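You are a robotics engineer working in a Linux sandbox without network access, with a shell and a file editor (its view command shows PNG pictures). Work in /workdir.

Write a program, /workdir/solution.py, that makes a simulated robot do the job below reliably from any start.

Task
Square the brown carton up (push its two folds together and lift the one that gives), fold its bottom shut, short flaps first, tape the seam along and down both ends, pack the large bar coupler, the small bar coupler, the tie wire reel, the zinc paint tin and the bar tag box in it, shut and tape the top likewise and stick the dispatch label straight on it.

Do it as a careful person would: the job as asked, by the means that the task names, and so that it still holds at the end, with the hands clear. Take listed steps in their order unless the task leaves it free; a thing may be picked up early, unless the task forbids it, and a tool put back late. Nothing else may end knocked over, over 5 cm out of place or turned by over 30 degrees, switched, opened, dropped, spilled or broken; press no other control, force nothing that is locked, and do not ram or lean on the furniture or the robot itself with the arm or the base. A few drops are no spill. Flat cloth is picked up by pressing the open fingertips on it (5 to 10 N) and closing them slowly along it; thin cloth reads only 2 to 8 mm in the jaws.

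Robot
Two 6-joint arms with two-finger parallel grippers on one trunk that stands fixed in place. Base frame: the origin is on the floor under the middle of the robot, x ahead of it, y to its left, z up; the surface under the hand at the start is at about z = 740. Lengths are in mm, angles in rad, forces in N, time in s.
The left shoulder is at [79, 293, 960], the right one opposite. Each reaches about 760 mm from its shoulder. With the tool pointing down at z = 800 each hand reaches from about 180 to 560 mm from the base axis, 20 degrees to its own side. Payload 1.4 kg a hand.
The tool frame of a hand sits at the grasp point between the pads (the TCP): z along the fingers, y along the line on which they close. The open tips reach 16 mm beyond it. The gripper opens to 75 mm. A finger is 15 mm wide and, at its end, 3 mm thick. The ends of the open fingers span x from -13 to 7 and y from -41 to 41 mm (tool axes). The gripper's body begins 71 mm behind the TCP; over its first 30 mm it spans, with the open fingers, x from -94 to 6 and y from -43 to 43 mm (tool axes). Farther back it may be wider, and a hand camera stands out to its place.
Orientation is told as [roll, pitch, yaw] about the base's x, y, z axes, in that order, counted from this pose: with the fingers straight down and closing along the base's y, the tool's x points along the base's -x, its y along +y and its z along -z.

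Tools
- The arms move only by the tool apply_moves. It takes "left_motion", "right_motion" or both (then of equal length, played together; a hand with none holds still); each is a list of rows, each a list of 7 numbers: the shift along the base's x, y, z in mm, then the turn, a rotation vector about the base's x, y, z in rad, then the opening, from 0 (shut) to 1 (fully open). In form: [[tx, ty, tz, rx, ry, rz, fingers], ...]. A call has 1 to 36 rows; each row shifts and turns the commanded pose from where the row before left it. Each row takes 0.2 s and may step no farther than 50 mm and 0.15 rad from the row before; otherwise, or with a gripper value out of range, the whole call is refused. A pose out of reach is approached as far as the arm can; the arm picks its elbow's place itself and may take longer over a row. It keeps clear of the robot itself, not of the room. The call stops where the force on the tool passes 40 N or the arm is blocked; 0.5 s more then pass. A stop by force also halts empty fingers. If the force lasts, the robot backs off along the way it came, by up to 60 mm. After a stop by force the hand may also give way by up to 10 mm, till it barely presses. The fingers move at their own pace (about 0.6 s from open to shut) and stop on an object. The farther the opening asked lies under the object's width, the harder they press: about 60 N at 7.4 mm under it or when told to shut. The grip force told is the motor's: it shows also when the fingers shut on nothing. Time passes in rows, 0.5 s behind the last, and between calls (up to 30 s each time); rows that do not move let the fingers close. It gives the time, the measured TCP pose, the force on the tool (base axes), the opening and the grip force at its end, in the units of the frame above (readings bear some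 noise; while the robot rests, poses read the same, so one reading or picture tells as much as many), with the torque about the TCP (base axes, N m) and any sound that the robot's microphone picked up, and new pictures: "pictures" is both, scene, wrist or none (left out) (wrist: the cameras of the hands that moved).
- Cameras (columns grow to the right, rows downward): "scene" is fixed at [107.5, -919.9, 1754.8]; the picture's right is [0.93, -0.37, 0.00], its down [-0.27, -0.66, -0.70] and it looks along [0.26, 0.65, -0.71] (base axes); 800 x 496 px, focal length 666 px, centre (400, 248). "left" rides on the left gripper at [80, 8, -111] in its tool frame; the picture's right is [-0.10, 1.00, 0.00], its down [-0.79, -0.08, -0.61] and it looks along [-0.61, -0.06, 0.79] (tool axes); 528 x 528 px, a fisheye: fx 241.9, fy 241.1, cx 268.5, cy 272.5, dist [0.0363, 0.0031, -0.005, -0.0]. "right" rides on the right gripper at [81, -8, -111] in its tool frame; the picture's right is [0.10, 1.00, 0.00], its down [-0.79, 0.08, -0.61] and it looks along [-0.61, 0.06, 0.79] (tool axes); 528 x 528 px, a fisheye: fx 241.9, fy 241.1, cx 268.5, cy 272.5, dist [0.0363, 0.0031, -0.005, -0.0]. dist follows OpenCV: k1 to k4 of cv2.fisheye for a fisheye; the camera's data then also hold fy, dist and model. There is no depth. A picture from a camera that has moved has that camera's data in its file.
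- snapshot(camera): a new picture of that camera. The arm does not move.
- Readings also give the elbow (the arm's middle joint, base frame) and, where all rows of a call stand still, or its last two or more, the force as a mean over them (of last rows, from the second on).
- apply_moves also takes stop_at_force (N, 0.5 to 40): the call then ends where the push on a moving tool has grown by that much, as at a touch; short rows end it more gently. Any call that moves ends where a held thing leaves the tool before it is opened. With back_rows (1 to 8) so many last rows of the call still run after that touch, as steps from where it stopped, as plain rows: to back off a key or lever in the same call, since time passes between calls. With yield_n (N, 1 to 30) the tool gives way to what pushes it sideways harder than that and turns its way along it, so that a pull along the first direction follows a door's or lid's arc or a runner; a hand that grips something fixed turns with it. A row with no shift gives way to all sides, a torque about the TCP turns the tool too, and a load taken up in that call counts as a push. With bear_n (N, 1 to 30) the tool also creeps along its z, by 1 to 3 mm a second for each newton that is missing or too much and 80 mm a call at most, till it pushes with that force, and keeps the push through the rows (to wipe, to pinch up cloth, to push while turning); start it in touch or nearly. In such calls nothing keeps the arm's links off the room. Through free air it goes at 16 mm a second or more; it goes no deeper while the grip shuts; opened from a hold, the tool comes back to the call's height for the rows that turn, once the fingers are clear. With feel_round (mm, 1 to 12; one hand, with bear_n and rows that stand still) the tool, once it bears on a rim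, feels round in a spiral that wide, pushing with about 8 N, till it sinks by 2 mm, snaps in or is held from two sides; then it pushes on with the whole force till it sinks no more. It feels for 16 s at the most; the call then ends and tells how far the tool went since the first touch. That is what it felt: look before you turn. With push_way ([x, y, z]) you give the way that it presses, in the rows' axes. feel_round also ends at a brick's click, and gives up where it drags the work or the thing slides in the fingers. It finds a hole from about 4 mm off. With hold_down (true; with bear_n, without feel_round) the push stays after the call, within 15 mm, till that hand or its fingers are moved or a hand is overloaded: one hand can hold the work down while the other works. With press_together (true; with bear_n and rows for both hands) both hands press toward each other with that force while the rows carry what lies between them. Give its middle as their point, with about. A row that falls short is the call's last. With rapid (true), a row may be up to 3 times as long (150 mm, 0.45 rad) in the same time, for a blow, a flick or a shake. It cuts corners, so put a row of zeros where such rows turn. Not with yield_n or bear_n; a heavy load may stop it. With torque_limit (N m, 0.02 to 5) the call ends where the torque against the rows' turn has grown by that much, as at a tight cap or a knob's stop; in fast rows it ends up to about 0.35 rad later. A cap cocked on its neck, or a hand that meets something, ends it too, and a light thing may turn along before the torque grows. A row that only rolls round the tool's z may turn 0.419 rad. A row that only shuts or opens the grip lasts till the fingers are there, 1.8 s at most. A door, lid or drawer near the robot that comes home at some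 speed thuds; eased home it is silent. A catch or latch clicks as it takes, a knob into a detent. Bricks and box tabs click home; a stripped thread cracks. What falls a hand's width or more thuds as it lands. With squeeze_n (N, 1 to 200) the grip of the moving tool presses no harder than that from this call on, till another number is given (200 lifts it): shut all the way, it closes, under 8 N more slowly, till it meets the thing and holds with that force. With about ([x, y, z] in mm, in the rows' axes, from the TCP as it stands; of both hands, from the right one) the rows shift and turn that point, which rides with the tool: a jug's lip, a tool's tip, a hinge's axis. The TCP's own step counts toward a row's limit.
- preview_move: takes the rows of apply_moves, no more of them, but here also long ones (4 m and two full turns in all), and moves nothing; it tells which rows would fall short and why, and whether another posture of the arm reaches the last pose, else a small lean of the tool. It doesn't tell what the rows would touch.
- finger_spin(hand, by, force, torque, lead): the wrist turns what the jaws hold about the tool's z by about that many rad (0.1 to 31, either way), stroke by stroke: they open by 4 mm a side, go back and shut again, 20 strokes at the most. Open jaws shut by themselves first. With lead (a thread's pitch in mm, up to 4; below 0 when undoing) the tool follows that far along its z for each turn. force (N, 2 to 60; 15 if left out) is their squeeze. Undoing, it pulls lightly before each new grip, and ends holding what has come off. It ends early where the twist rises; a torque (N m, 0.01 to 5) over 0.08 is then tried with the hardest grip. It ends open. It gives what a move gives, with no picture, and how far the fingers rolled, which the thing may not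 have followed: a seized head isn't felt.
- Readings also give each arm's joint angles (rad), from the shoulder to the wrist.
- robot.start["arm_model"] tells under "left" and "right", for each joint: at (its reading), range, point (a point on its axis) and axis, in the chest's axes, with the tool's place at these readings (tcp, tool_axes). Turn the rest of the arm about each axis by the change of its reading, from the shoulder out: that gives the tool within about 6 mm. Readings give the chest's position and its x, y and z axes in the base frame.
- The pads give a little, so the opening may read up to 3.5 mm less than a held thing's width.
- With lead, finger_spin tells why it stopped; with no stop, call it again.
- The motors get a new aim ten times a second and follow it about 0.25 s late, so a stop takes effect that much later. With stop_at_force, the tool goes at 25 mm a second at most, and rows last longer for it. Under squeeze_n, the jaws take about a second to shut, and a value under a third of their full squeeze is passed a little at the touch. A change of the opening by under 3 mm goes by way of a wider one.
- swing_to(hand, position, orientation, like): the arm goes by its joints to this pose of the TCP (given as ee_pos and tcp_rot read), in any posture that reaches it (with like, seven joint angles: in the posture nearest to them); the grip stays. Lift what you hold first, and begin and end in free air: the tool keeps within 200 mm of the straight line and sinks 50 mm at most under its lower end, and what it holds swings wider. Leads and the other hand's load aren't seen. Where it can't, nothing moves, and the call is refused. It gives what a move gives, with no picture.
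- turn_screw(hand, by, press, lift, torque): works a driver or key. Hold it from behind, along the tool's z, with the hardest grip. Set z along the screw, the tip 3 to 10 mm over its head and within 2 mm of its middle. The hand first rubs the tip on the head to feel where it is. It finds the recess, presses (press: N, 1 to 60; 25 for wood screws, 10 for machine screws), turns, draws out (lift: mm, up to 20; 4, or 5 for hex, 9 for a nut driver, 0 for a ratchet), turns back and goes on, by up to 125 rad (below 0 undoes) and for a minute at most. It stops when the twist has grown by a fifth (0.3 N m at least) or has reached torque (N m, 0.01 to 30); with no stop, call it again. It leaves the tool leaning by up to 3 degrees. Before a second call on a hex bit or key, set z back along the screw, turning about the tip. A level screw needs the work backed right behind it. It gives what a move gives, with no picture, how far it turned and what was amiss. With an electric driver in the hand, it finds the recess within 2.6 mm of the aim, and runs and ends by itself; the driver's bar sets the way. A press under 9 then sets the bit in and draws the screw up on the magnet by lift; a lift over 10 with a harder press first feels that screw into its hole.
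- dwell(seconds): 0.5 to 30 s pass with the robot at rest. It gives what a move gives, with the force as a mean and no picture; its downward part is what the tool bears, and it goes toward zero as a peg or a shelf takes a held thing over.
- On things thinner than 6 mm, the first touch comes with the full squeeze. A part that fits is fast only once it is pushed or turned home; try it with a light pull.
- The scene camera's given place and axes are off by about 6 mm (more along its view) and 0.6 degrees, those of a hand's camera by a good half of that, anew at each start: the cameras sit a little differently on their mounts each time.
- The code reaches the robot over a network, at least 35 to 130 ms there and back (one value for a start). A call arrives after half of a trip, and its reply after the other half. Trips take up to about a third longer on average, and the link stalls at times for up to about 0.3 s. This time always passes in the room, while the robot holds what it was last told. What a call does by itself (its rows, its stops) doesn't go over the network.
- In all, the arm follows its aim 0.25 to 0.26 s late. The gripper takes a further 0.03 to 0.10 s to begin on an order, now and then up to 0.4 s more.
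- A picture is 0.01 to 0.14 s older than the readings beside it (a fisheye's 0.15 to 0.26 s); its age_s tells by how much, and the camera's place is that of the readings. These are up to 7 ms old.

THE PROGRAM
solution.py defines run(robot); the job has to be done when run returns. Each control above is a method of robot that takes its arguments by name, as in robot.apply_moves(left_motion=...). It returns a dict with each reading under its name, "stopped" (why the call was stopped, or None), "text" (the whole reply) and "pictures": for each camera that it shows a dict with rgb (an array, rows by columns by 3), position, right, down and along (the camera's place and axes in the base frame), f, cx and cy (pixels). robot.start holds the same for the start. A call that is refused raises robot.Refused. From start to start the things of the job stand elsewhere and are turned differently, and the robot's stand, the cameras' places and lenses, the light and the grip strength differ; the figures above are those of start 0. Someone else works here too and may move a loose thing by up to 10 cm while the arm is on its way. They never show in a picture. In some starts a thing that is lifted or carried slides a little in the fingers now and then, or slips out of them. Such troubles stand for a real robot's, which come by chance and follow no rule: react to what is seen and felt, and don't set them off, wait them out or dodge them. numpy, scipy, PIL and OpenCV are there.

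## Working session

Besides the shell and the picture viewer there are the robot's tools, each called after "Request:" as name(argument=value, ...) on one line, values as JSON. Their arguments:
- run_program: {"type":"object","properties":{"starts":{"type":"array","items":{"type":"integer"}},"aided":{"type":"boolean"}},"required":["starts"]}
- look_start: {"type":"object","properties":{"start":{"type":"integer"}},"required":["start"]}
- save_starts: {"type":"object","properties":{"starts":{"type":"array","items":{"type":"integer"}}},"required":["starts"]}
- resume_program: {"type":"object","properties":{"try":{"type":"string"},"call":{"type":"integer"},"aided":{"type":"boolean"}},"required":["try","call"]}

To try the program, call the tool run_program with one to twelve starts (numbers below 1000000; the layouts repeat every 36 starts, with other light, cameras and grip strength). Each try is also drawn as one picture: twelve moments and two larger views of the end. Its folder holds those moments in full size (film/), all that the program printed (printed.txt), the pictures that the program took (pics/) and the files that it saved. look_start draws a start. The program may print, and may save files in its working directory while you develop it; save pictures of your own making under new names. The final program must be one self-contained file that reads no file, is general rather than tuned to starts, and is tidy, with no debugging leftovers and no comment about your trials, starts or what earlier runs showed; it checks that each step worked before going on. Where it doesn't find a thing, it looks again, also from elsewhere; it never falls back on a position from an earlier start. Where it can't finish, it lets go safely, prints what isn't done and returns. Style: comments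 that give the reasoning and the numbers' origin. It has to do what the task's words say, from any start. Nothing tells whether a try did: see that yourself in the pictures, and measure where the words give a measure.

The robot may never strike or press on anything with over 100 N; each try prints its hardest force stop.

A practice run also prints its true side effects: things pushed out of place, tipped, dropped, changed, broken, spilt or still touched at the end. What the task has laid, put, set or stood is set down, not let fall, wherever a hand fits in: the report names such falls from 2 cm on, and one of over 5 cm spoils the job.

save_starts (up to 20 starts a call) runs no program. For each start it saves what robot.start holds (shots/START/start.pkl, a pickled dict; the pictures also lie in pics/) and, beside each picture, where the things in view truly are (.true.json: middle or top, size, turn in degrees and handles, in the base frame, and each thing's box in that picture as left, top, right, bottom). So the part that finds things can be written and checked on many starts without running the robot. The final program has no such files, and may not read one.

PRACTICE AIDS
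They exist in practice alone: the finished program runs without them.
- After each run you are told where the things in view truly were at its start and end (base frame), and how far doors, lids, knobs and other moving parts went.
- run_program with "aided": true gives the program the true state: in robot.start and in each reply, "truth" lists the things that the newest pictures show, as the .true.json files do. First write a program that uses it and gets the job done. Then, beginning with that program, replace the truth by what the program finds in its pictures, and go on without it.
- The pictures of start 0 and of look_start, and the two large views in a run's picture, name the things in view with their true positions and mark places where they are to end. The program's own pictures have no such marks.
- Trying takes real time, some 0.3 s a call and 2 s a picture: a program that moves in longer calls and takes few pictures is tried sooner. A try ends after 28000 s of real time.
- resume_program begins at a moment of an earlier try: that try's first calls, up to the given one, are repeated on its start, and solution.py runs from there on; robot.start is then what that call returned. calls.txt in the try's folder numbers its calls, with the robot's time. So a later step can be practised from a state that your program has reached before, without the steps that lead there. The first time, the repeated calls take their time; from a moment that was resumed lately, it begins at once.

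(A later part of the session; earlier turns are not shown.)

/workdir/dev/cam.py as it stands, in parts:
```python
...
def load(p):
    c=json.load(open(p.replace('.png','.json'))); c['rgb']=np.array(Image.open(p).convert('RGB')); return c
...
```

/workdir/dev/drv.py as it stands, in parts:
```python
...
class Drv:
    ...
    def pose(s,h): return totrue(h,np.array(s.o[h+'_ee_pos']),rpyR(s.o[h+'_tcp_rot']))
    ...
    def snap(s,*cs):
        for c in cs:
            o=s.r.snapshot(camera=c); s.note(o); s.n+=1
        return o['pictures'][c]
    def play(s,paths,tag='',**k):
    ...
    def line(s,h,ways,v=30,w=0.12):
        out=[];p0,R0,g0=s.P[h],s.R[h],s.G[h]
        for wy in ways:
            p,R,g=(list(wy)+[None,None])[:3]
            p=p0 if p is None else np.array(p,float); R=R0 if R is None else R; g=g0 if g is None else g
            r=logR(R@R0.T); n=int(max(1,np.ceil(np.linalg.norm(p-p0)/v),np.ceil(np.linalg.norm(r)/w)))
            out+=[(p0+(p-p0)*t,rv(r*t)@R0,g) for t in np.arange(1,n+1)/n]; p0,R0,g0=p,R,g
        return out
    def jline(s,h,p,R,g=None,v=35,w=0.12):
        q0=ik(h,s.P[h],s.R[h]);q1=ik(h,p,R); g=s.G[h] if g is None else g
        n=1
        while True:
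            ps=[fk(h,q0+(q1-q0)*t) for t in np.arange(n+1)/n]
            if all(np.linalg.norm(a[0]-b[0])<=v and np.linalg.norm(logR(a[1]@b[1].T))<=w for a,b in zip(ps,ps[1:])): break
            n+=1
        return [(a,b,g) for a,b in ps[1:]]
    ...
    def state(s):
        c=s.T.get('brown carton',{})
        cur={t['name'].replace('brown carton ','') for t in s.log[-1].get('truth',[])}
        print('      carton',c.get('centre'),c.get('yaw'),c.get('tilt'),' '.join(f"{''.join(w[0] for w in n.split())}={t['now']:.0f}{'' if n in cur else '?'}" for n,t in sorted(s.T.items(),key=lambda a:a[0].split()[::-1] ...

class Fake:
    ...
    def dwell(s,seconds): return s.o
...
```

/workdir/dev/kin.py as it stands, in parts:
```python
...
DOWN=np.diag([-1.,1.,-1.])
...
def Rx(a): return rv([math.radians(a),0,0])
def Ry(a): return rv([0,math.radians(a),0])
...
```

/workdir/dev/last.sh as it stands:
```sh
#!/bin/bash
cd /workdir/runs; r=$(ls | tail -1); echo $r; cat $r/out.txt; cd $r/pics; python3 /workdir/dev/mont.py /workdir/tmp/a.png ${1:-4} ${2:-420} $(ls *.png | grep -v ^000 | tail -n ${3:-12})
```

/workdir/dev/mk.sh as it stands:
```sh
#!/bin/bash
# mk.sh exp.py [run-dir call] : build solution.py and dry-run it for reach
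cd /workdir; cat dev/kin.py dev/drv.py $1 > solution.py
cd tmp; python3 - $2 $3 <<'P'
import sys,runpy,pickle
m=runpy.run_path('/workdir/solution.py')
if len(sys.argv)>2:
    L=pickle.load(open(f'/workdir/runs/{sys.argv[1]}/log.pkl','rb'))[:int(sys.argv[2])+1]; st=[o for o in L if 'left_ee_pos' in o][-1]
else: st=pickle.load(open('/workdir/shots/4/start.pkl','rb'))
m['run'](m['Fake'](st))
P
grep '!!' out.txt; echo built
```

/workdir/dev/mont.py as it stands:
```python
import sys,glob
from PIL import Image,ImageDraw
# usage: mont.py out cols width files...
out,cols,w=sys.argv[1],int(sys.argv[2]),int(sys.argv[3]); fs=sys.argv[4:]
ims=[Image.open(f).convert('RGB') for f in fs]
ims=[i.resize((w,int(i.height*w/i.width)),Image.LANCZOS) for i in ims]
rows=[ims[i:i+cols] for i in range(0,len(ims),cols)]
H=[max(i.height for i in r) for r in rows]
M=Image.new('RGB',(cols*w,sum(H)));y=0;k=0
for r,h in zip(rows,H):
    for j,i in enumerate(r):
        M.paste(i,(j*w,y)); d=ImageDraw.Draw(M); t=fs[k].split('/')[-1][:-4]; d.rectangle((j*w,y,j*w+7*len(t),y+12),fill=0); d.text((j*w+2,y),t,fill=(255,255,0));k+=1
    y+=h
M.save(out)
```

View /workdir/tmp/a.png

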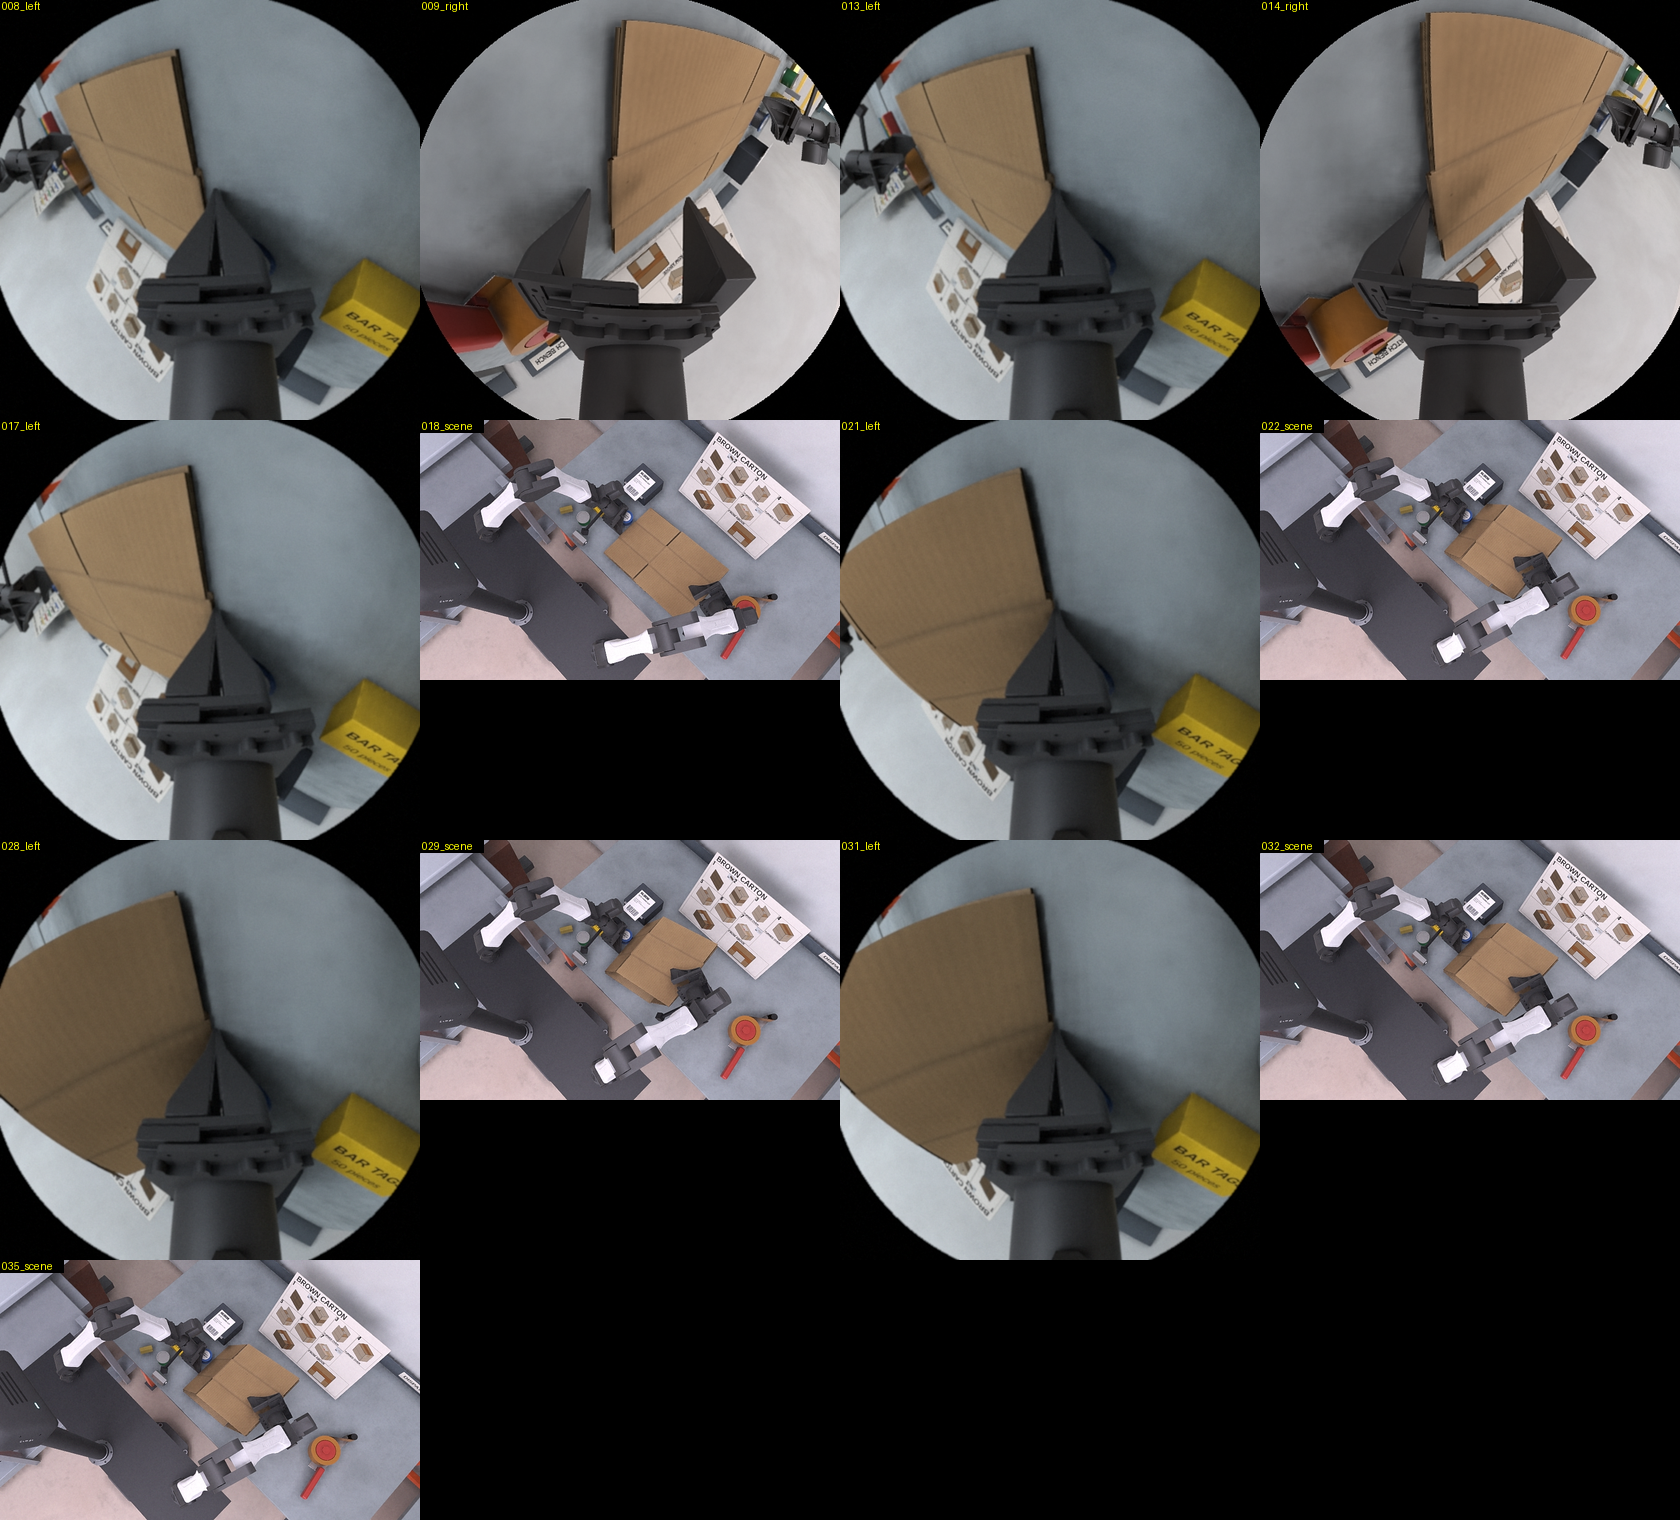

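```bash
cd /workdir; cat > dev/p3.py <<'E'
def exp(d):
    RL=Rx(-35)@Ry(-10)@DOWN; RR=Rx(22)@Ry(-15)@DOWN
    TL=np.array([-1,0,16]);TR=np.array([-1,0,16])
    def tl(p,R=RL): return np.array(p,float)-R@TL
    def tr(p,R=RR): return np.array(p,float)-R@TR
    def tips(): print('      tips',d.pose('left')[0]+d.pose('left')[1]@TL,d.pose('right')[0]+d.pose('right')[1]@TR)
    d.play({'left':d.jline('left',tl([428,-15,830]),RL,0),'right':d.jline('right',tr([435,-450,810]),RR,0)})
    d.play({'left':d.line('left',[(tl([428,-15,750]),)]),'right':d.line('right',[(tr([435,-450,750]),)])})
    z=737
    d.play({'left':d.line('left',[(tl([428,-15,z-3]),)]),'right':d.line('right',[(tr([435,-450,z]),)])});tips()
    d.play({'left':d.line('left',[(tl([428,-38,z-3]),)],5),'right':d.line('right',[(tr([435,-420,z]),)],5)});tips();d.state()
    a0=0
    for a1 in (8,16,30,60,90,65,100,70,112,70):
        ways=[]
        for a in np.linspace(a0,a1,int(abs(a1-a0)/4)+2)[1:]:
            r=150; R=Rx(22+min(a,80)/80*33)@Ry(-15)@DOWN
            ways.append((tr([435,-270-r*math.cos(math.radians(a)),z+r*math.sin(math.radians(a))],R),R))
        pa={'right':d.line('right',ways)}
        if a1==60:
            R=Rx(-48)@Ry(-10)@DOWN;pa['left']=d.line('left',[(tl([428,-28,z-3],R),R)],w=0.04)
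        d.play(pa,tag=f'a{a1}'); a0=a1
        if a1 in(30,112): d.snap('right','scene')
        d.state()
    d.play({'left':d.line('left',[(d.P['left']+[0,20,150],)]),'right':d.line('right',[(d.P['right']+[0,-50,0],)])})
    d.snap('scene'); d.state()
    d.r.dwell(seconds=20); d.n+=1;d.log.append({}); d.snap('scene'); d.state()
E
dev/mk.sh dev/p3.py
```

```text
built
```

Request:
run_program(starts=[4], aided=true)

```text
start 4: the program ran to its end; ended at 52 s after 22 calls; force stops 0; side effects: wk carton right is still touched; picture: runs/008_start4/film.png
truly, at the start (base frame, mm): brown carton middle [460.0, -145.0, 742.0], turned -90.0 degrees; large bar coupler middle [297.0, 89.0, 756.0], turned -177.0 degrees; brown carton inside top [415.0, -145.0, 828.0], turned -90.0 degrees; small bar coupler middle [340.0, 220.0, 753.0], turned -120.0 degrees; tie wire reel middle [488.0, 22.0, 755.0], turned 95.0 degrees; zinc paint tin middle [362.0, 138.0, 760.0], turned 86.0 degrees; bar tag box middle [444.0, 137.0, 755.0], turned 88.0 degrees; dispatch label middle [605.0, 70.0, 815.0], turned -90.0 degrees; brown carton left bottom flap middle [370.0, -110.0, 749.0], turned to 0.0 degrees (shut 90.0, open 0.0); brown carton front bottom flap middle [366.0, -145.0, 742.0], turned to 0.0 degrees (shut 90.0, open 0.0); brown carton left wall middle [460.0, -110.0, 749.0], turned to 2.0 degrees (shut 90.0, open 0.0); label feeder middle [631.0, 70.0, 777.0], turned -90.0 degrees; brown carton back bottom flap middle [366.0, -315.0, 752.0], turned to 0.0 degrees (shut 90.0, open 0.0); brown carton left top flap middle [550.0, -110.0, 749.0], turned to 0.0 degrees (shut 90.0, open 0.0); brown carton back wall middle [460.0, -315.0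, 752.0], turned to 178.0 degrees (shut 90.0, open 0.0); brown carton front top flap middle [554.0, -145.0, 742.0], turned to 0.0 degrees (shut 90.0, open 0.0)
truly, at the end (base frame, mm): brown carton middle [473.0, -117.0, 772.0], turned -89.0 degrees; large bar coupler middle [297.0, 89.0, 756.0], turned -177.0 degrees; brown carton inside top [428.0, -95.0, 856.0], turned -89.0 degrees; small bar coupler middle [340.0, 220.0, 753.0], turned -120.0 degrees; tie wire reel middle [500.0, 47.0, 755.0], turned 99.0 degrees; zinc paint tin middle [362.0, 138.0, 760.0], turned 86.0 degrees; bar tag box middle [444.0, 137.0, 755.0], turned 88.0 degrees; dispatch label middle [605.0, 70.0, 815.0], turned -90.0 degrees; brown carton right bottom flap middle [387.0, -308.0, 847.0], turned to 0.6 degrees (shut 90.0, open 0.0); brown carton right wall middle [477.0, -306.0, 847.0], turned to 15.9 degrees (shut 90.0, open 0.0); brown carton back bottom flap middle [382.0, -264.0, 863.0], turned to 0.1 degrees (shut 90.0, open 0.0); brown carton back wall middle [476.0, -262.0, 863.0], turned to 164.1 degrees (shut 90.0, open 0.0); brown carton left bottom flap middle [382.0, -74.0, 789.0], turned to 0.0 degrees (shut 90.0, open 0.0); brown carton left wall middle [472.0, -72.0, 789.0], turned to 15.9 degrees (shut 90.0, open 0.0); brown carton right top flap middle [567.0, -304.0, 847.0], turned to -0.0 degrees (shut 90.0, open 0.0); brown carton front bottom flap middle [379.0, -119.0, 772.0], turned to -0.0 degrees (shut 90.0, open 0.0)
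truly, parts that move: brown carton left bottom flap turns from 90 (shut) to 0 (open) degrees: 0 at the start, 0 to 0 on the way, 0 at the end; brown carton front bottom flap turns from 90 (shut) to 0 (open) degrees: 0 at the start, 0 to 0 on the way, -0 at the end; brown carton left wall turns from 90 (shut) to 0 (open) degrees: 2 at the start, 2 to 21.1 on the way, 15.9 at the end; brown carton back bottom flap turns from 90 (shut) to 0 (open) degrees: 0 at the start, 0 to 0.1 on the way, 0.1 at the end; brown carton left top flap turns from 90 (shut) to 0 (open) degrees: 0 at the start, 0 to 0.4 on the way, 0.4 at the end; brown carton back wall turns from 90 (shut) to 0 (open) degrees: 178 at the start, 158.9 to 178 on the way, 164.1 at the end; brown carton front top flap turns from 90 (shut) to 0 (open) degrees: 0 at the start, 0 to 0 on the way, 0 at the end; brown carton back top flap turns from 90 (shut) to 0 (open) degrees: 0 at the start, 0 to 0 on the way, 0 at the end
```

```bash
cd /workdir; dev/last.sh 3 500 6; tail -3 runs/$(ls runs|tail -1)/calls.txt
```

```text
008_start4
1 t3.8  l [426.4  -4.7 846. ] err [2.1 1.4 3.2] [-0.  -0.5 -0.2] F [-0.5, 0.5, 0.7] gap 0.0 42.0
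1 t3.8  r [ 428.4 -456.5  824.6] err [-1.5 -0.9  0.6] [-0.1  0.3 -0.2] F [-1.2, 1.7, 0.6] gap 0.0 36.4
2 t5.0  l [426.6  -6.3 766.9] err [ 2.4 -0.2  4.2] [-0.1 -0.4 -0.2] F [-0.9, 0.3, -0.1] gap 0.0 42.4
2 t5.0  r [ 429.6 -458.7  766.4] err [-0.3 -3.   2.3] [-0.3 -0.1 -0.2] F [-0.4, 0.5, 0.5] gap 0.0 36.7
3 t5.8  l [427.1  -6.2 751.5] err [ 2.8 -0.1  4.8] [-0.2 -0.4 -0.1] F [-1.2, 0.4, 1.2] gap 0.0 42.7
3 t5.8  r [ 431.1 -458.9  756.2] err [ 1.2 -3.2  5.2] [-0.3 -0.1 -0.1] F [-1.7, -0.7, 5.2] gap 0.0 37.1
      tips [430.9 -15.2 738.8] [ 436.2 -453.2  742.1]
4 t7.7  l [427.9 -24.4 751.7] err [3.6 4.7 4.9] [ 0.2 -0.3  0.1] F [0.0, 1.8, 2.8] gap 0.0 42.6
4 t7.7  r [ 434.6 -445.8  756.8] err [  4.7 -20.2   5.7] [-3.2 -1.4 -0.8] F [-0.4, -5.0, 3.4] gap 0.0 37.2
      tips [431.7 -33.3 738.9] [ 440.1 -441.   742.6]
      carton [459.0, -151.0, 742.0] -89.0 0 bbf=0 fbf=0 lbf=0 btf=0 ftf=0? ltf=0 bw=178 lw=2
5 t8.9 a8 r [ 436.3 -444.9  766.2] err [  6.4 -19.9  -5.4] [-4.7 -1.5 -0.2] F [-0.1, -2.0, -0.3] gap 0.0 37.0
      carton [459.0, -150.0, 744.0] -89.0 1 bbf=0 fbf=0 lbf=0 btf=0 ftf=0? ltf=0 bw=178 lw=2
6 t10.1 a16 r [ 435.6 -444.1  785.4] err [  5.7 -22.6  -6.3] [-5.  -1.6 -0.4] F [0.9, -5.3, 0.3] gap 0.0 37.4
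      carton [459.0, -150.0, 750.0] -89.0 4 bbf=0 fbf=0 lbf=0 btf=0 ftf=0? ltf=0 bw=178 lw=2
7 t11.5 a30 r [ 437.9 -440.   816.3] err [  8.  -31.5  -8.2] [-6.9 -2.5 -0.6] F [1.2, -5.9, -0.3] gap 0.0 37.2
      carton [460.0, -149.0, 759.0] -88.0 8 bbf=0 fbf=0 lbf=0 rbf=-0 btf=0? ftf=0? ltf=0 bw=178 lw=2 rw=2
10 t13.9 a60 r [ 446.1 -411.   868.7] err [ 16.2 -55.   -8.6] [-11.7  -6.3  -1.5] F [1.1, -12.5, 1.9] gap 0.0 36.8
10 t13.9 a60 l [438.2  -6.3 752.7] err [14.  10.1  8.2] [ 1.3 -2.5  0.8] F [-1.6, 7.0, 7.6] gap 0.0 41.8
      carton [469.0, -129.0, 777.0] -88.0 16 bbf=0 fbf=0 lbf=0 rbf=-0 btf=0? ftf=0? ltf=0 bw=178 lw=2 rw=2
11 t16.2 a90 r [ 485.1 -382.9  901.6] err [  55.2 -100.4    5.9] [-19.3 -17.7  -6.6] F [1.3, -23.2, 9.0] gap 0.0 37.2
      carton [484.0, -116.0, 786.0] -83.0 22 bbf=0 fbf=0 lbf=0 rbf=-0 btf=0? ftf=0? ltf=0 bw=178 lw=2 rw=2
12 t18.3 a65 r [ 430.2 -354.6  881.1] err [ 0.3 -9.8 -1.8] [-2.1 -0.6 -0.1] F [1.0, -3.8, 0.1] gap 0.0 37.2
      carton [470.0, -122.0, 796.0] -89.0 27 bbf=0 fbf=-0 lbf=0 rbf=0 btf=0? ftf=0? ltf=0 bw=178 lw=2 rw=2
13 t20.7 a100 r [ 431.3 -258.6  893.7] err [ 1.5 -2.2  0.2] [ 0.1 -0.  -0.2] F [0.0, -1.6, 0.2] gap 0.0 37.4
      carton [473.0, -120.0, 807.0] -87.0 32 bbf=0 fbf=-0 lbf=0 rbf=1 btf=0? ftf=0? ltf=0 bw=159 lw=21 rw=21
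14 t22.9 a70 r [ 429.2 -334.1  886.8] err [-0.7 -1.  -0.8] [-0.  -0.1 -0. ] F [-2.3, 0.9, -0.5] gap 0.0 37.0
      carton [472.0, -130.0, 793.0] -87.0 25 bbf=0 fbf=-0 lbf=0 rbf=1 btf=0? ftf=0? ltf=0 bw=162 lw=18 rw=18
15 t25.8 a112 r [ 430.  -226.9  883.6] err [ 0.1 -0.6 -1.2] [ 0.   0.2 -0.1] F [0.4, -2.0, 0.3] gap 0.0 37.4
      carton [473.0, -117.0, 815.0] -87.0 37 bbf=0 fbf=-0 lbf=0 rbf=1 btf=0? ftf=0? ltf=0 bw=162 lw=18 rw=18
18 t28.8 a70 r [ 429.7 -332.7  887.9] err [-0.2  0.4  0.3] [-0.  -0.6  0.1] F [-0.9, 0.4, -0.7] gap 0.0 37.2
      carton [472.0, -129.0, 795.0] -87.0 26 bbf=0 fbf=-0 lbf=0 rbf=1 btf=0? ftf=0? ltf=0? rtf=-0 bw=164 lw=16 rw=16
19 t30.7  l [422.5   3.3 890.4] err [-1.8 -0.3 -4. ] [0.3 0.6 0.1] F [0.4, -0.2, -0.2] gap 0.0 42.0
19 t30.7  r [ 429.4 -384.1  888. ] err [-0.5 -1.   0.4] [-0.1 -0.5  0.1] F [-1.1, -0.9, 0.1] gap 0.0 37.4
      carton [473.0, -117.0, 773.0] -89.0 15 bbf=0 fbf=-0 lbf=0 rbf=1 btf=0? ftf=0? ltf=0? rtf=-0 bw=164 lw=16 rw=16
      carton [473.0, -117.0, 772.0] -89.0 15 bbf=0 fbf=-0 lbf=0 rbf=1 btf=0? ftf=0? ltf=0? rtf=-0 bw=164 lw=16 rw=16
20 30.8 s snapshot
21 51.4 s dwell
22 51.5 s snapshot
```

View /workdir/tmp/a.png

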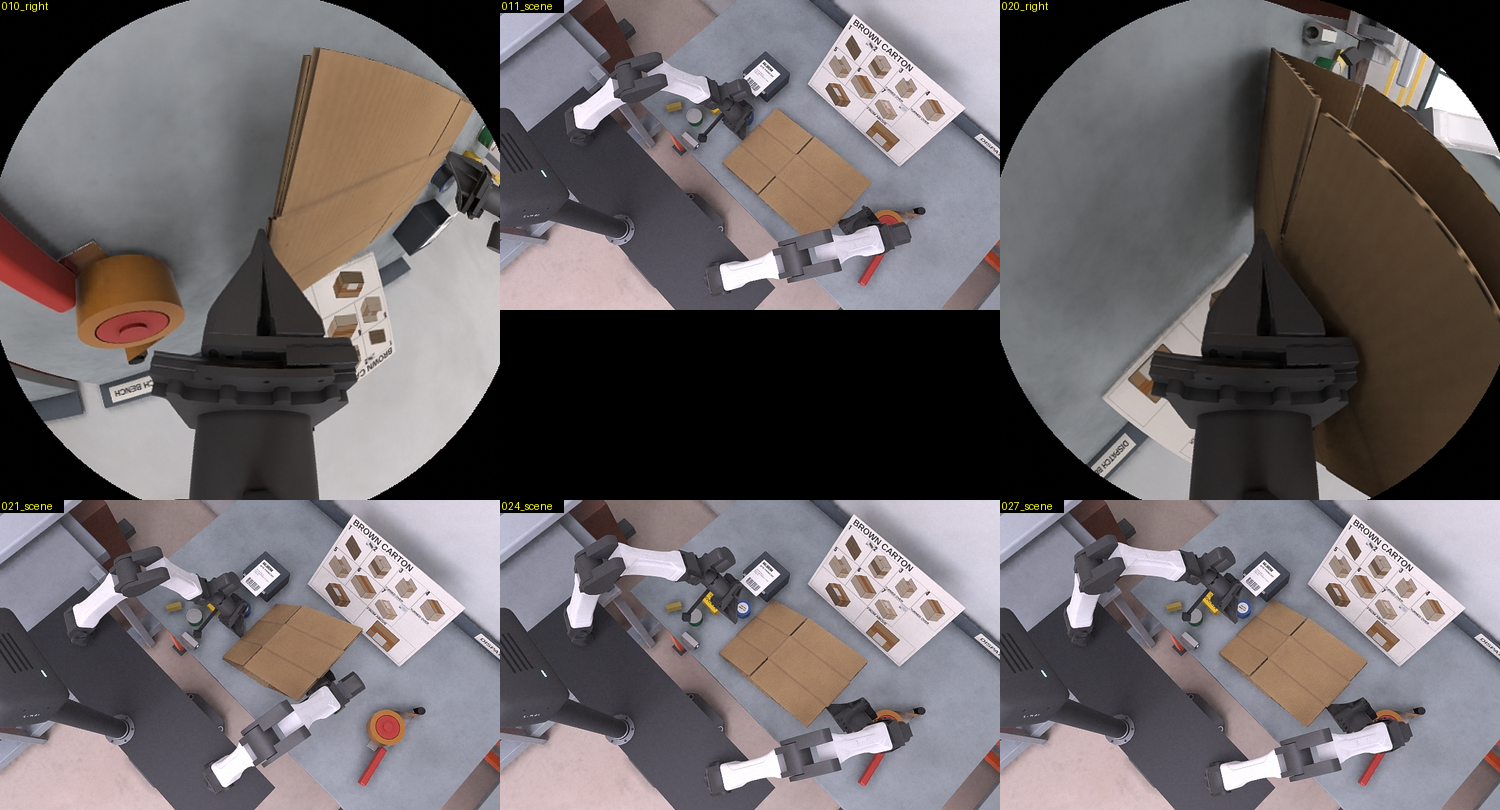

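```bash
cd /workdir; python3 -c "
import pickle
for r in ('007','008'):
  print([(i,t['now']) for i,o in enumerate(pickle.load(open(f'runs/{r}_start4/log.pkl','rb'))) for t in o.get('truth',[]) if t['name'].endswith('left wall') and 'time_s' in o])
"
sed -i "s/{t\['now'\]:.0f}/{t['now']:.{1 if 'wall' in n else 0}f}/" dev/drv.py
cat > dev/p3.py <<'E'
def exp(d):
    RL=Rx(-45)@Ry(-10)@DOWN; RR=Rx(35)@Ry(-20)@DOWN
    TL=np.array([-1,0,16]);TR=np.array([-1,0,16])
    def tl(p,R=RL): return np.array(p,float)-R@TL
    def tr(p,R=RR): return np.array(p,float)-R@TR
    def tips(): print('      tips',d.pose('left')[0]+d.pose('left')[1]@TL,d.pose('right')[0]+d.pose('right')[1]@TR)
    d.play({'left':d.jline('left',tl([428,-15,830]),RL,0),'right':d.jline('right',tr([430,-450,810]),RR,0)})
    d.play({'left':d.line('left',[(tl([428,-15,750]),)]),'right':d.line('right',[(tr([430,-450,750]),)])})
    z=738
    d.play({'left':d.line('left',[(tl([428,-15,z-3]),)]),'right':d.line('right',[(tr([430,-450,z]),)])});tips()
    for s in (15,30,45,60,75,90,105):
        A=Rx(-s*0.19)@Ry(s*0.08)@RL;B=Rx(s*0.19)@Ry(s*0.08)@RR
        o=d.play({'left':d.line('left',[(tl([428-s*.3,-25-s,z-3],A),A)],5),'right':d.line('right',[(tr([430-s*.3,-435+s,z],B),B)],5)});tips();d.state()
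        if d.T['left wall']['now']>10 or o['stopped']: break
    d.snap('left','right','scene')
E
dev/mk.sh dev/p3.py
```

```text
[(0, 2.0), (1, 2.0), (2, 2.0), (3, 2.0), (4, 2.0), (5, 2.0), (6, 2.0), (9, 2.0), (10, 2.0), (13, 2.0), (14, 2.0), (17, 2.0), (18, 39.1), (21, 36.9), (22, 51.7), (23, 45.5), (24, 46.9), (27, 46.9)]
[(0, 2.0), (1, 2.0), (2, 2.0), (3, 2.0), (4, 2.0), (5, 2.0), (6, 2.0), (7, 2.0), (10, 2.0), (11, 2.0), (12, 2.1), (13, 21.1), (14, 18.3), (15, 17.5), (18, 15.8), (19, 15.8)]
builtTraceback (most recent call last):
  File "<stdin>", line 6, in <module>
  File "/workdir/solution.py", line 150, in run
    try: exp(d)
         ~~~^^^
  File "/workdir/solution.py", line 166, in exp
    if d.T['left wall']['now']>10 or o['stopped']: break
       ~~~^^^^^^^^^^^^^
KeyError: 'left wall'
```

Request:
run_program(starts=[4], aided=true)

```text
start 4: the program ran to its end; ended at 16 s after 13 calls; force stops 1, the hardest at 44 N; side effects: wk carton right is still touched; picture: runs/009_start4/film.png
truly, at the start (base frame, mm): brown carton middle [460.0, -145.0, 742.0], turned -90.0 degrees; large bar coupler middle [297.0, 89.0, 756.0], turned -177.0 degrees; brown carton inside top [415.0, -145.0, 828.0], turned -90.0 degrees; small bar coupler middle [340.0, 220.0, 753.0], turned -120.0 degrees; tie wire reel middle [488.0, 22.0, 755.0], turned 95.0 degrees; zinc paint tin middle [362.0, 138.0, 760.0], turned 86.0 degrees; bar tag box middle [444.0, 137.0, 755.0], turned 88.0 degrees; dispatch label middle [605.0, 70.0, 815.0], turned -90.0 degrees; brown carton left bottom flap middle [370.0, -110.0, 749.0], turned to 0.0 degrees (shut 90.0, open 0.0); brown carton front bottom flap middle [366.0, -145.0, 742.0], turned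 to 0.0 degrees (shut 90.0, open 0.0); brown carton left wall middle [460.0, -110.0, 749.0], turned to 2.0 degrees (shut 90.0, open 0.0); label feeder middle [631.0, 70.0, 777.0], turned -90.0 degrees; brown carton back bottom flap middle [366.0, -315.0, 752.0], turned to 0.0 degrees (shut 90.0, open 0.0); brown carton left top flap middle [550.0, -110.0, 749.0], turned to 0.0 degrees (shut 90.0, open 0.0); brown carton back wall middle [460.0, -315.0, 752.0], turned to 178.0 degrees (shut 90.0, open 0.0); brown carton front top flap middle [554.0, -145.0, 742.0], turned to 0.0 degrees (shut 90.0, open 0.0)
truly, at the end (base frame, mm): brown carton middle [507.0, -180.0, 742.0], turned -97.0 degrees; large bar coupler middle [297.0, 89.0, 756.0], turned -177.0 degrees; brown carton inside top [463.0, -174.0, 828.0], turned -97.0 degrees; small bar coupler middle [340.0, 220.0, 753.0], turned -120.0 degrees; tie wire reel middle [548.0, 18.0, 755.0], turned 114.0 degrees; zinc paint tin middle [362.0, 138.0, 760.0], turned 86.0 degrees; bar tag box middle [444.0, 137.0, 755.0], turned 88.0 degrees; dispatch label middle [605.0, 70.0, 815.0], turned -90.0 degrees; brown carton right wall middle [482.0, -383.0, 745.0], turned to 2.0 degrees (shut 90.0, open 0.0); brown carton left wall middle [511.0, -145.0, 749.0], turned to 2.0 degrees (shut 90.0, open 0.0); brown carton left bottom flap middle [422.0, -134.0, 749.0], turned to 0.0 degrees (shut 90.0, open 0.0); brown carton right bottom flap middle [393.0, -372.0, 745.0], turned to 0.2 degrees (shut 90.0, open 0.0); red tape gun middle [504.0, -571.0, 769.0], turned 10.0 degrees; brown carton back wall middle [486.0, -348.0, 752.0], turned to 178.0 degrees (shut 90.0, open 0.0); brown carton back bottom flap middle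 [393.0, -337.0, 752.0], turned to 0.0 degrees (shut 90.0, open 0.0); brown carton front bottom flap middle [414.0, -168.0, 742.0], turned to 0.0 degrees (shut 90.0, open 0.0)
truly, parts that move: brown carton left bottom flap turns from 90 (shut) to 0 (open) degrees: 0 at the start, 0 to 0 on the way, 0 at the end; brown carton front bottom flap turns from 90 (shut) to 0 (open) degrees: 0 at the start, 0 to 0.1 on the way, 0 at the end; brown carton left wall turns from 90 (shut) to 0 (open) degrees: 2 at the start, 2 to 3.9 on the way, 2 at the end; brown carton back bottom flap turns from 90 (shut) to 0 (open) degrees: 0 at the start, 0 to 0 on the way, 0 at the end; brown carton left top flap turns from 90 (shut) to 0 (open) degrees: 0 at the start, 0 to 0.1 on the way, 0.1 at the end; brown carton back wall turns from 90 (shut) to 0 (open) degrees: 178 at the start, 176.1 to 178 on the way, 178 at the end; brown carton front top flap turns from 90 (shut) to 0 (open) degrees: 0 at the start, 0 to 0 on the way, 0 at the end; brown carton back top flap turns from 90 (shut) to 0 (open) degrees: 0 at the start, 0 to 0 on the way, 0 at the end
```

```bash
cd /workdir; dev/last.sh 3 500 6
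```

```text
009_start4
1 t3.9  l [426.9  -3.4 844. ] err [2.7 0.6 3. ] [ 0.1 -0.3  0.2] F [-0.5, 0.6, 0.7] gap 0.0 42.0
1 t3.9  r [ 422.7 -458.7  823.1] err [-0.9 -0.2  1.1] [-0.3  0.5 -0.3] F [-1.2, 2.1, 0.8] gap 0.0 36.4
2 t5.1  l [426.8  -4.  764.9] err [ 2.6 -0.   3.9] [ 0.1 -0.1  0.1] F [-0.7, 1.1, 0.4] gap 0.0 42.8
2 t5.1  r [ 423.8 -460.   764.3] err [ 0.2 -1.6  2.2] [-0.6  0.2 -0.2] F [0.1, -1.0, 1.2] gap 0.0 37.1
3 t5.9  l [424.8  -3.8 749.6] err [0.6 0.2 3.5] [-0.1  0.1  0. ] F [-3.0, 2.1, 3.6] gap 0.0 41.7
3 t5.9  r [ 424.5 -460.5  755.3] err [ 0.9 -2.   5.2] [-0.4  0.1 -0.2] F [-2.5, 1.7, 1.7] gap 0.0 37.4
      tips [428.6 -14.8 738.5] [ 430.9 -452.2  743.2]
4 t7.7  l [424.3 -25.9 751.6] err [4.3 2.6 6.1] [-0.1 -0.5 -0. ] F [0.0, 2.9, 2.4] gap 0.0 42.5
4 t7.7  r [ 426.  -452.1  755.4] err [  6.7 -23.1   5.7] [-3.2 -2.5 -1.2] F [-0.9, -7.1, 4.1] gap 0.0 36.4
      tips [427.9 -37.5 741.1] [ 432.9 -443.9  743.5]
      carton [460.0, -154.0, 742.0] -89.0 0 bbf=0 fbf=0 lbf=0 btf=0 ftf=0? ltf=0 bw=178.0 lw=2.0
5 t9.2  l [424.1 -27.1 751.8] err [ 8.4 15.9  6.8] [ 2.  -1.4  0.4] F [-3.7, 10.5, 10.8] gap 0.0 42.0
5 t9.2  r [ 425.7 -451.2  755.4] err [ 10.6 -36.6   6. ] [-6.2 -3.6 -1.7] F [-2.3, -8.9, 5.6] gap 0.0 36.3
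      tips [427.7 -38.8 741.4] [ 432.6 -443.   743.5]
      carton [461.0, -155.0, 742.0] -89.0 0 bbf=0 fbf=0 lbf=0 btf=0 ftf=0? ltf=0 bw=178.0 lw=2.0
6 t10.6  l [428.9 -31.4 753.3] err [17.5 26.   8.9] [ 2.4 -1.8  1.9] F [-5.0, 18.8, 13.0] gap 0.0 41.7
6 t10.6  r [ 427.  -453.3  755. ] err [ 16.2 -53.1   6. ] [-9.7 -5.2 -2. ] F [-4.1, -13.5, 9.5] gap 0.0 37.0
      tips [432.7 -43.5 743.5] [ 434.  -445.3  743. ]
      carton [465.0, -158.0, 744.0] -90.0 1 bbf=0 fbf=0 lbf=0 btf=0 ftf=0? ltf=0 bw=177.7 lw=2.3
7 t12.1  l [441.9 -36.4 755.1] err [34.7 35.6 11.2] [ 3.  -3.7  4.2] F [-2.0, 18.9, 9.5] gap 0.0 42.2
7 t12.1  r [ 429.  -455.8  755.2] err [ 22.4 -70.    6.6] [-13.3  -7.   -2.1] F [-4.5, -16.6, 11.8] gap 0.0 36.6
      tips [446.2 -48.7 745.8] [ 436.1 -447.9  743.2]
      carton [476.0, -163.0, 745.0] -92.0 1 bbf=0 fbf=0 lbf=0 btf=0 ftf=0? ltf=0 bw=176.9 lw=3.1
8 t13.5  l [455.2 -43.1 755.5] err [52.3 43.4 12.2] [ 3.1 -5.9  7.1] F [-5.6, 27.9, 18.0] gap 0.0 41.9
8 t13.5  r [ 428.8 -457.8  754. ] err [ 26.5 -86.5   5.8] [-16.7  -8.7  -2.8] F [-4.9, -17.8, 12.4] gap 0.0 36.6
      tips [460.2 -55.7 746.9] [ 436.1 -450.1  741.9]
      carton [488.0, -170.0, 745.0] -94.0 2 bbf=0 fbf=0 lbf=0 btf=0 ftf=0? ltf=0 bw=176.5 lw=3.5
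9 t14.9  l [473.1 -48.6 756.8] err [74.5 52.5 14.1] [ 3.  -8.7 10.3] F [-2.4, 29.6, 15.3] gap 0.0 42.1
9 t14.9  r [ 429.5 -459.7  753.4] err [  31.4 -102.9    5.7] [-19.8 -10.2  -3.2] F [-4.8, -20.6, 11.1] gap 0.0 36.2
      tips [479.1 -61.3 749. ] [ 436.9 -452.   741.3]
      carton [502.0, -175.0, 746.0] -96.0 2 bbf=0 fbf=0 lbf=0 btf=0 ftf=0? ltf=0 bw=176.1 lw=3.9
   ** stopped in row 3 (left hand): the force on the tool passed its limit at 44 N (the readings are from after the stop); the commanded pose is now the measured one {'stops so far': '1, the hardest at 44 N', 'stopped in row 3 (left hand)': 'the force on the tool passed its limit at 44 N (the readings are from after the stop); the commanded pose is now the measured one'}
10 t16.0  l [483.2 -47.3 762.9] err [88.9 68.5 20.9] [  5.7 -12.8  12. ] F [-0.6, -0.6, 0.0] gap 0.0 0.1
10 t16.0  r [ 434.  -475.   756.2] err [  40.1 -132.7    9. ] [-26.4 -12.1  -3.7] F [-1.4, -2.8, 3.1] gap 0.0 37.0
      tips [489.8 -59.9 755.5] [ 441.6 -468.2  743.8]
      carton [507.0, -180.0, 742.0] -97.0 0 bbf=0 fbf=0 lbf=0 btf=0 ftf=0? ltf=0 bw=178.0 lw=2.0
```

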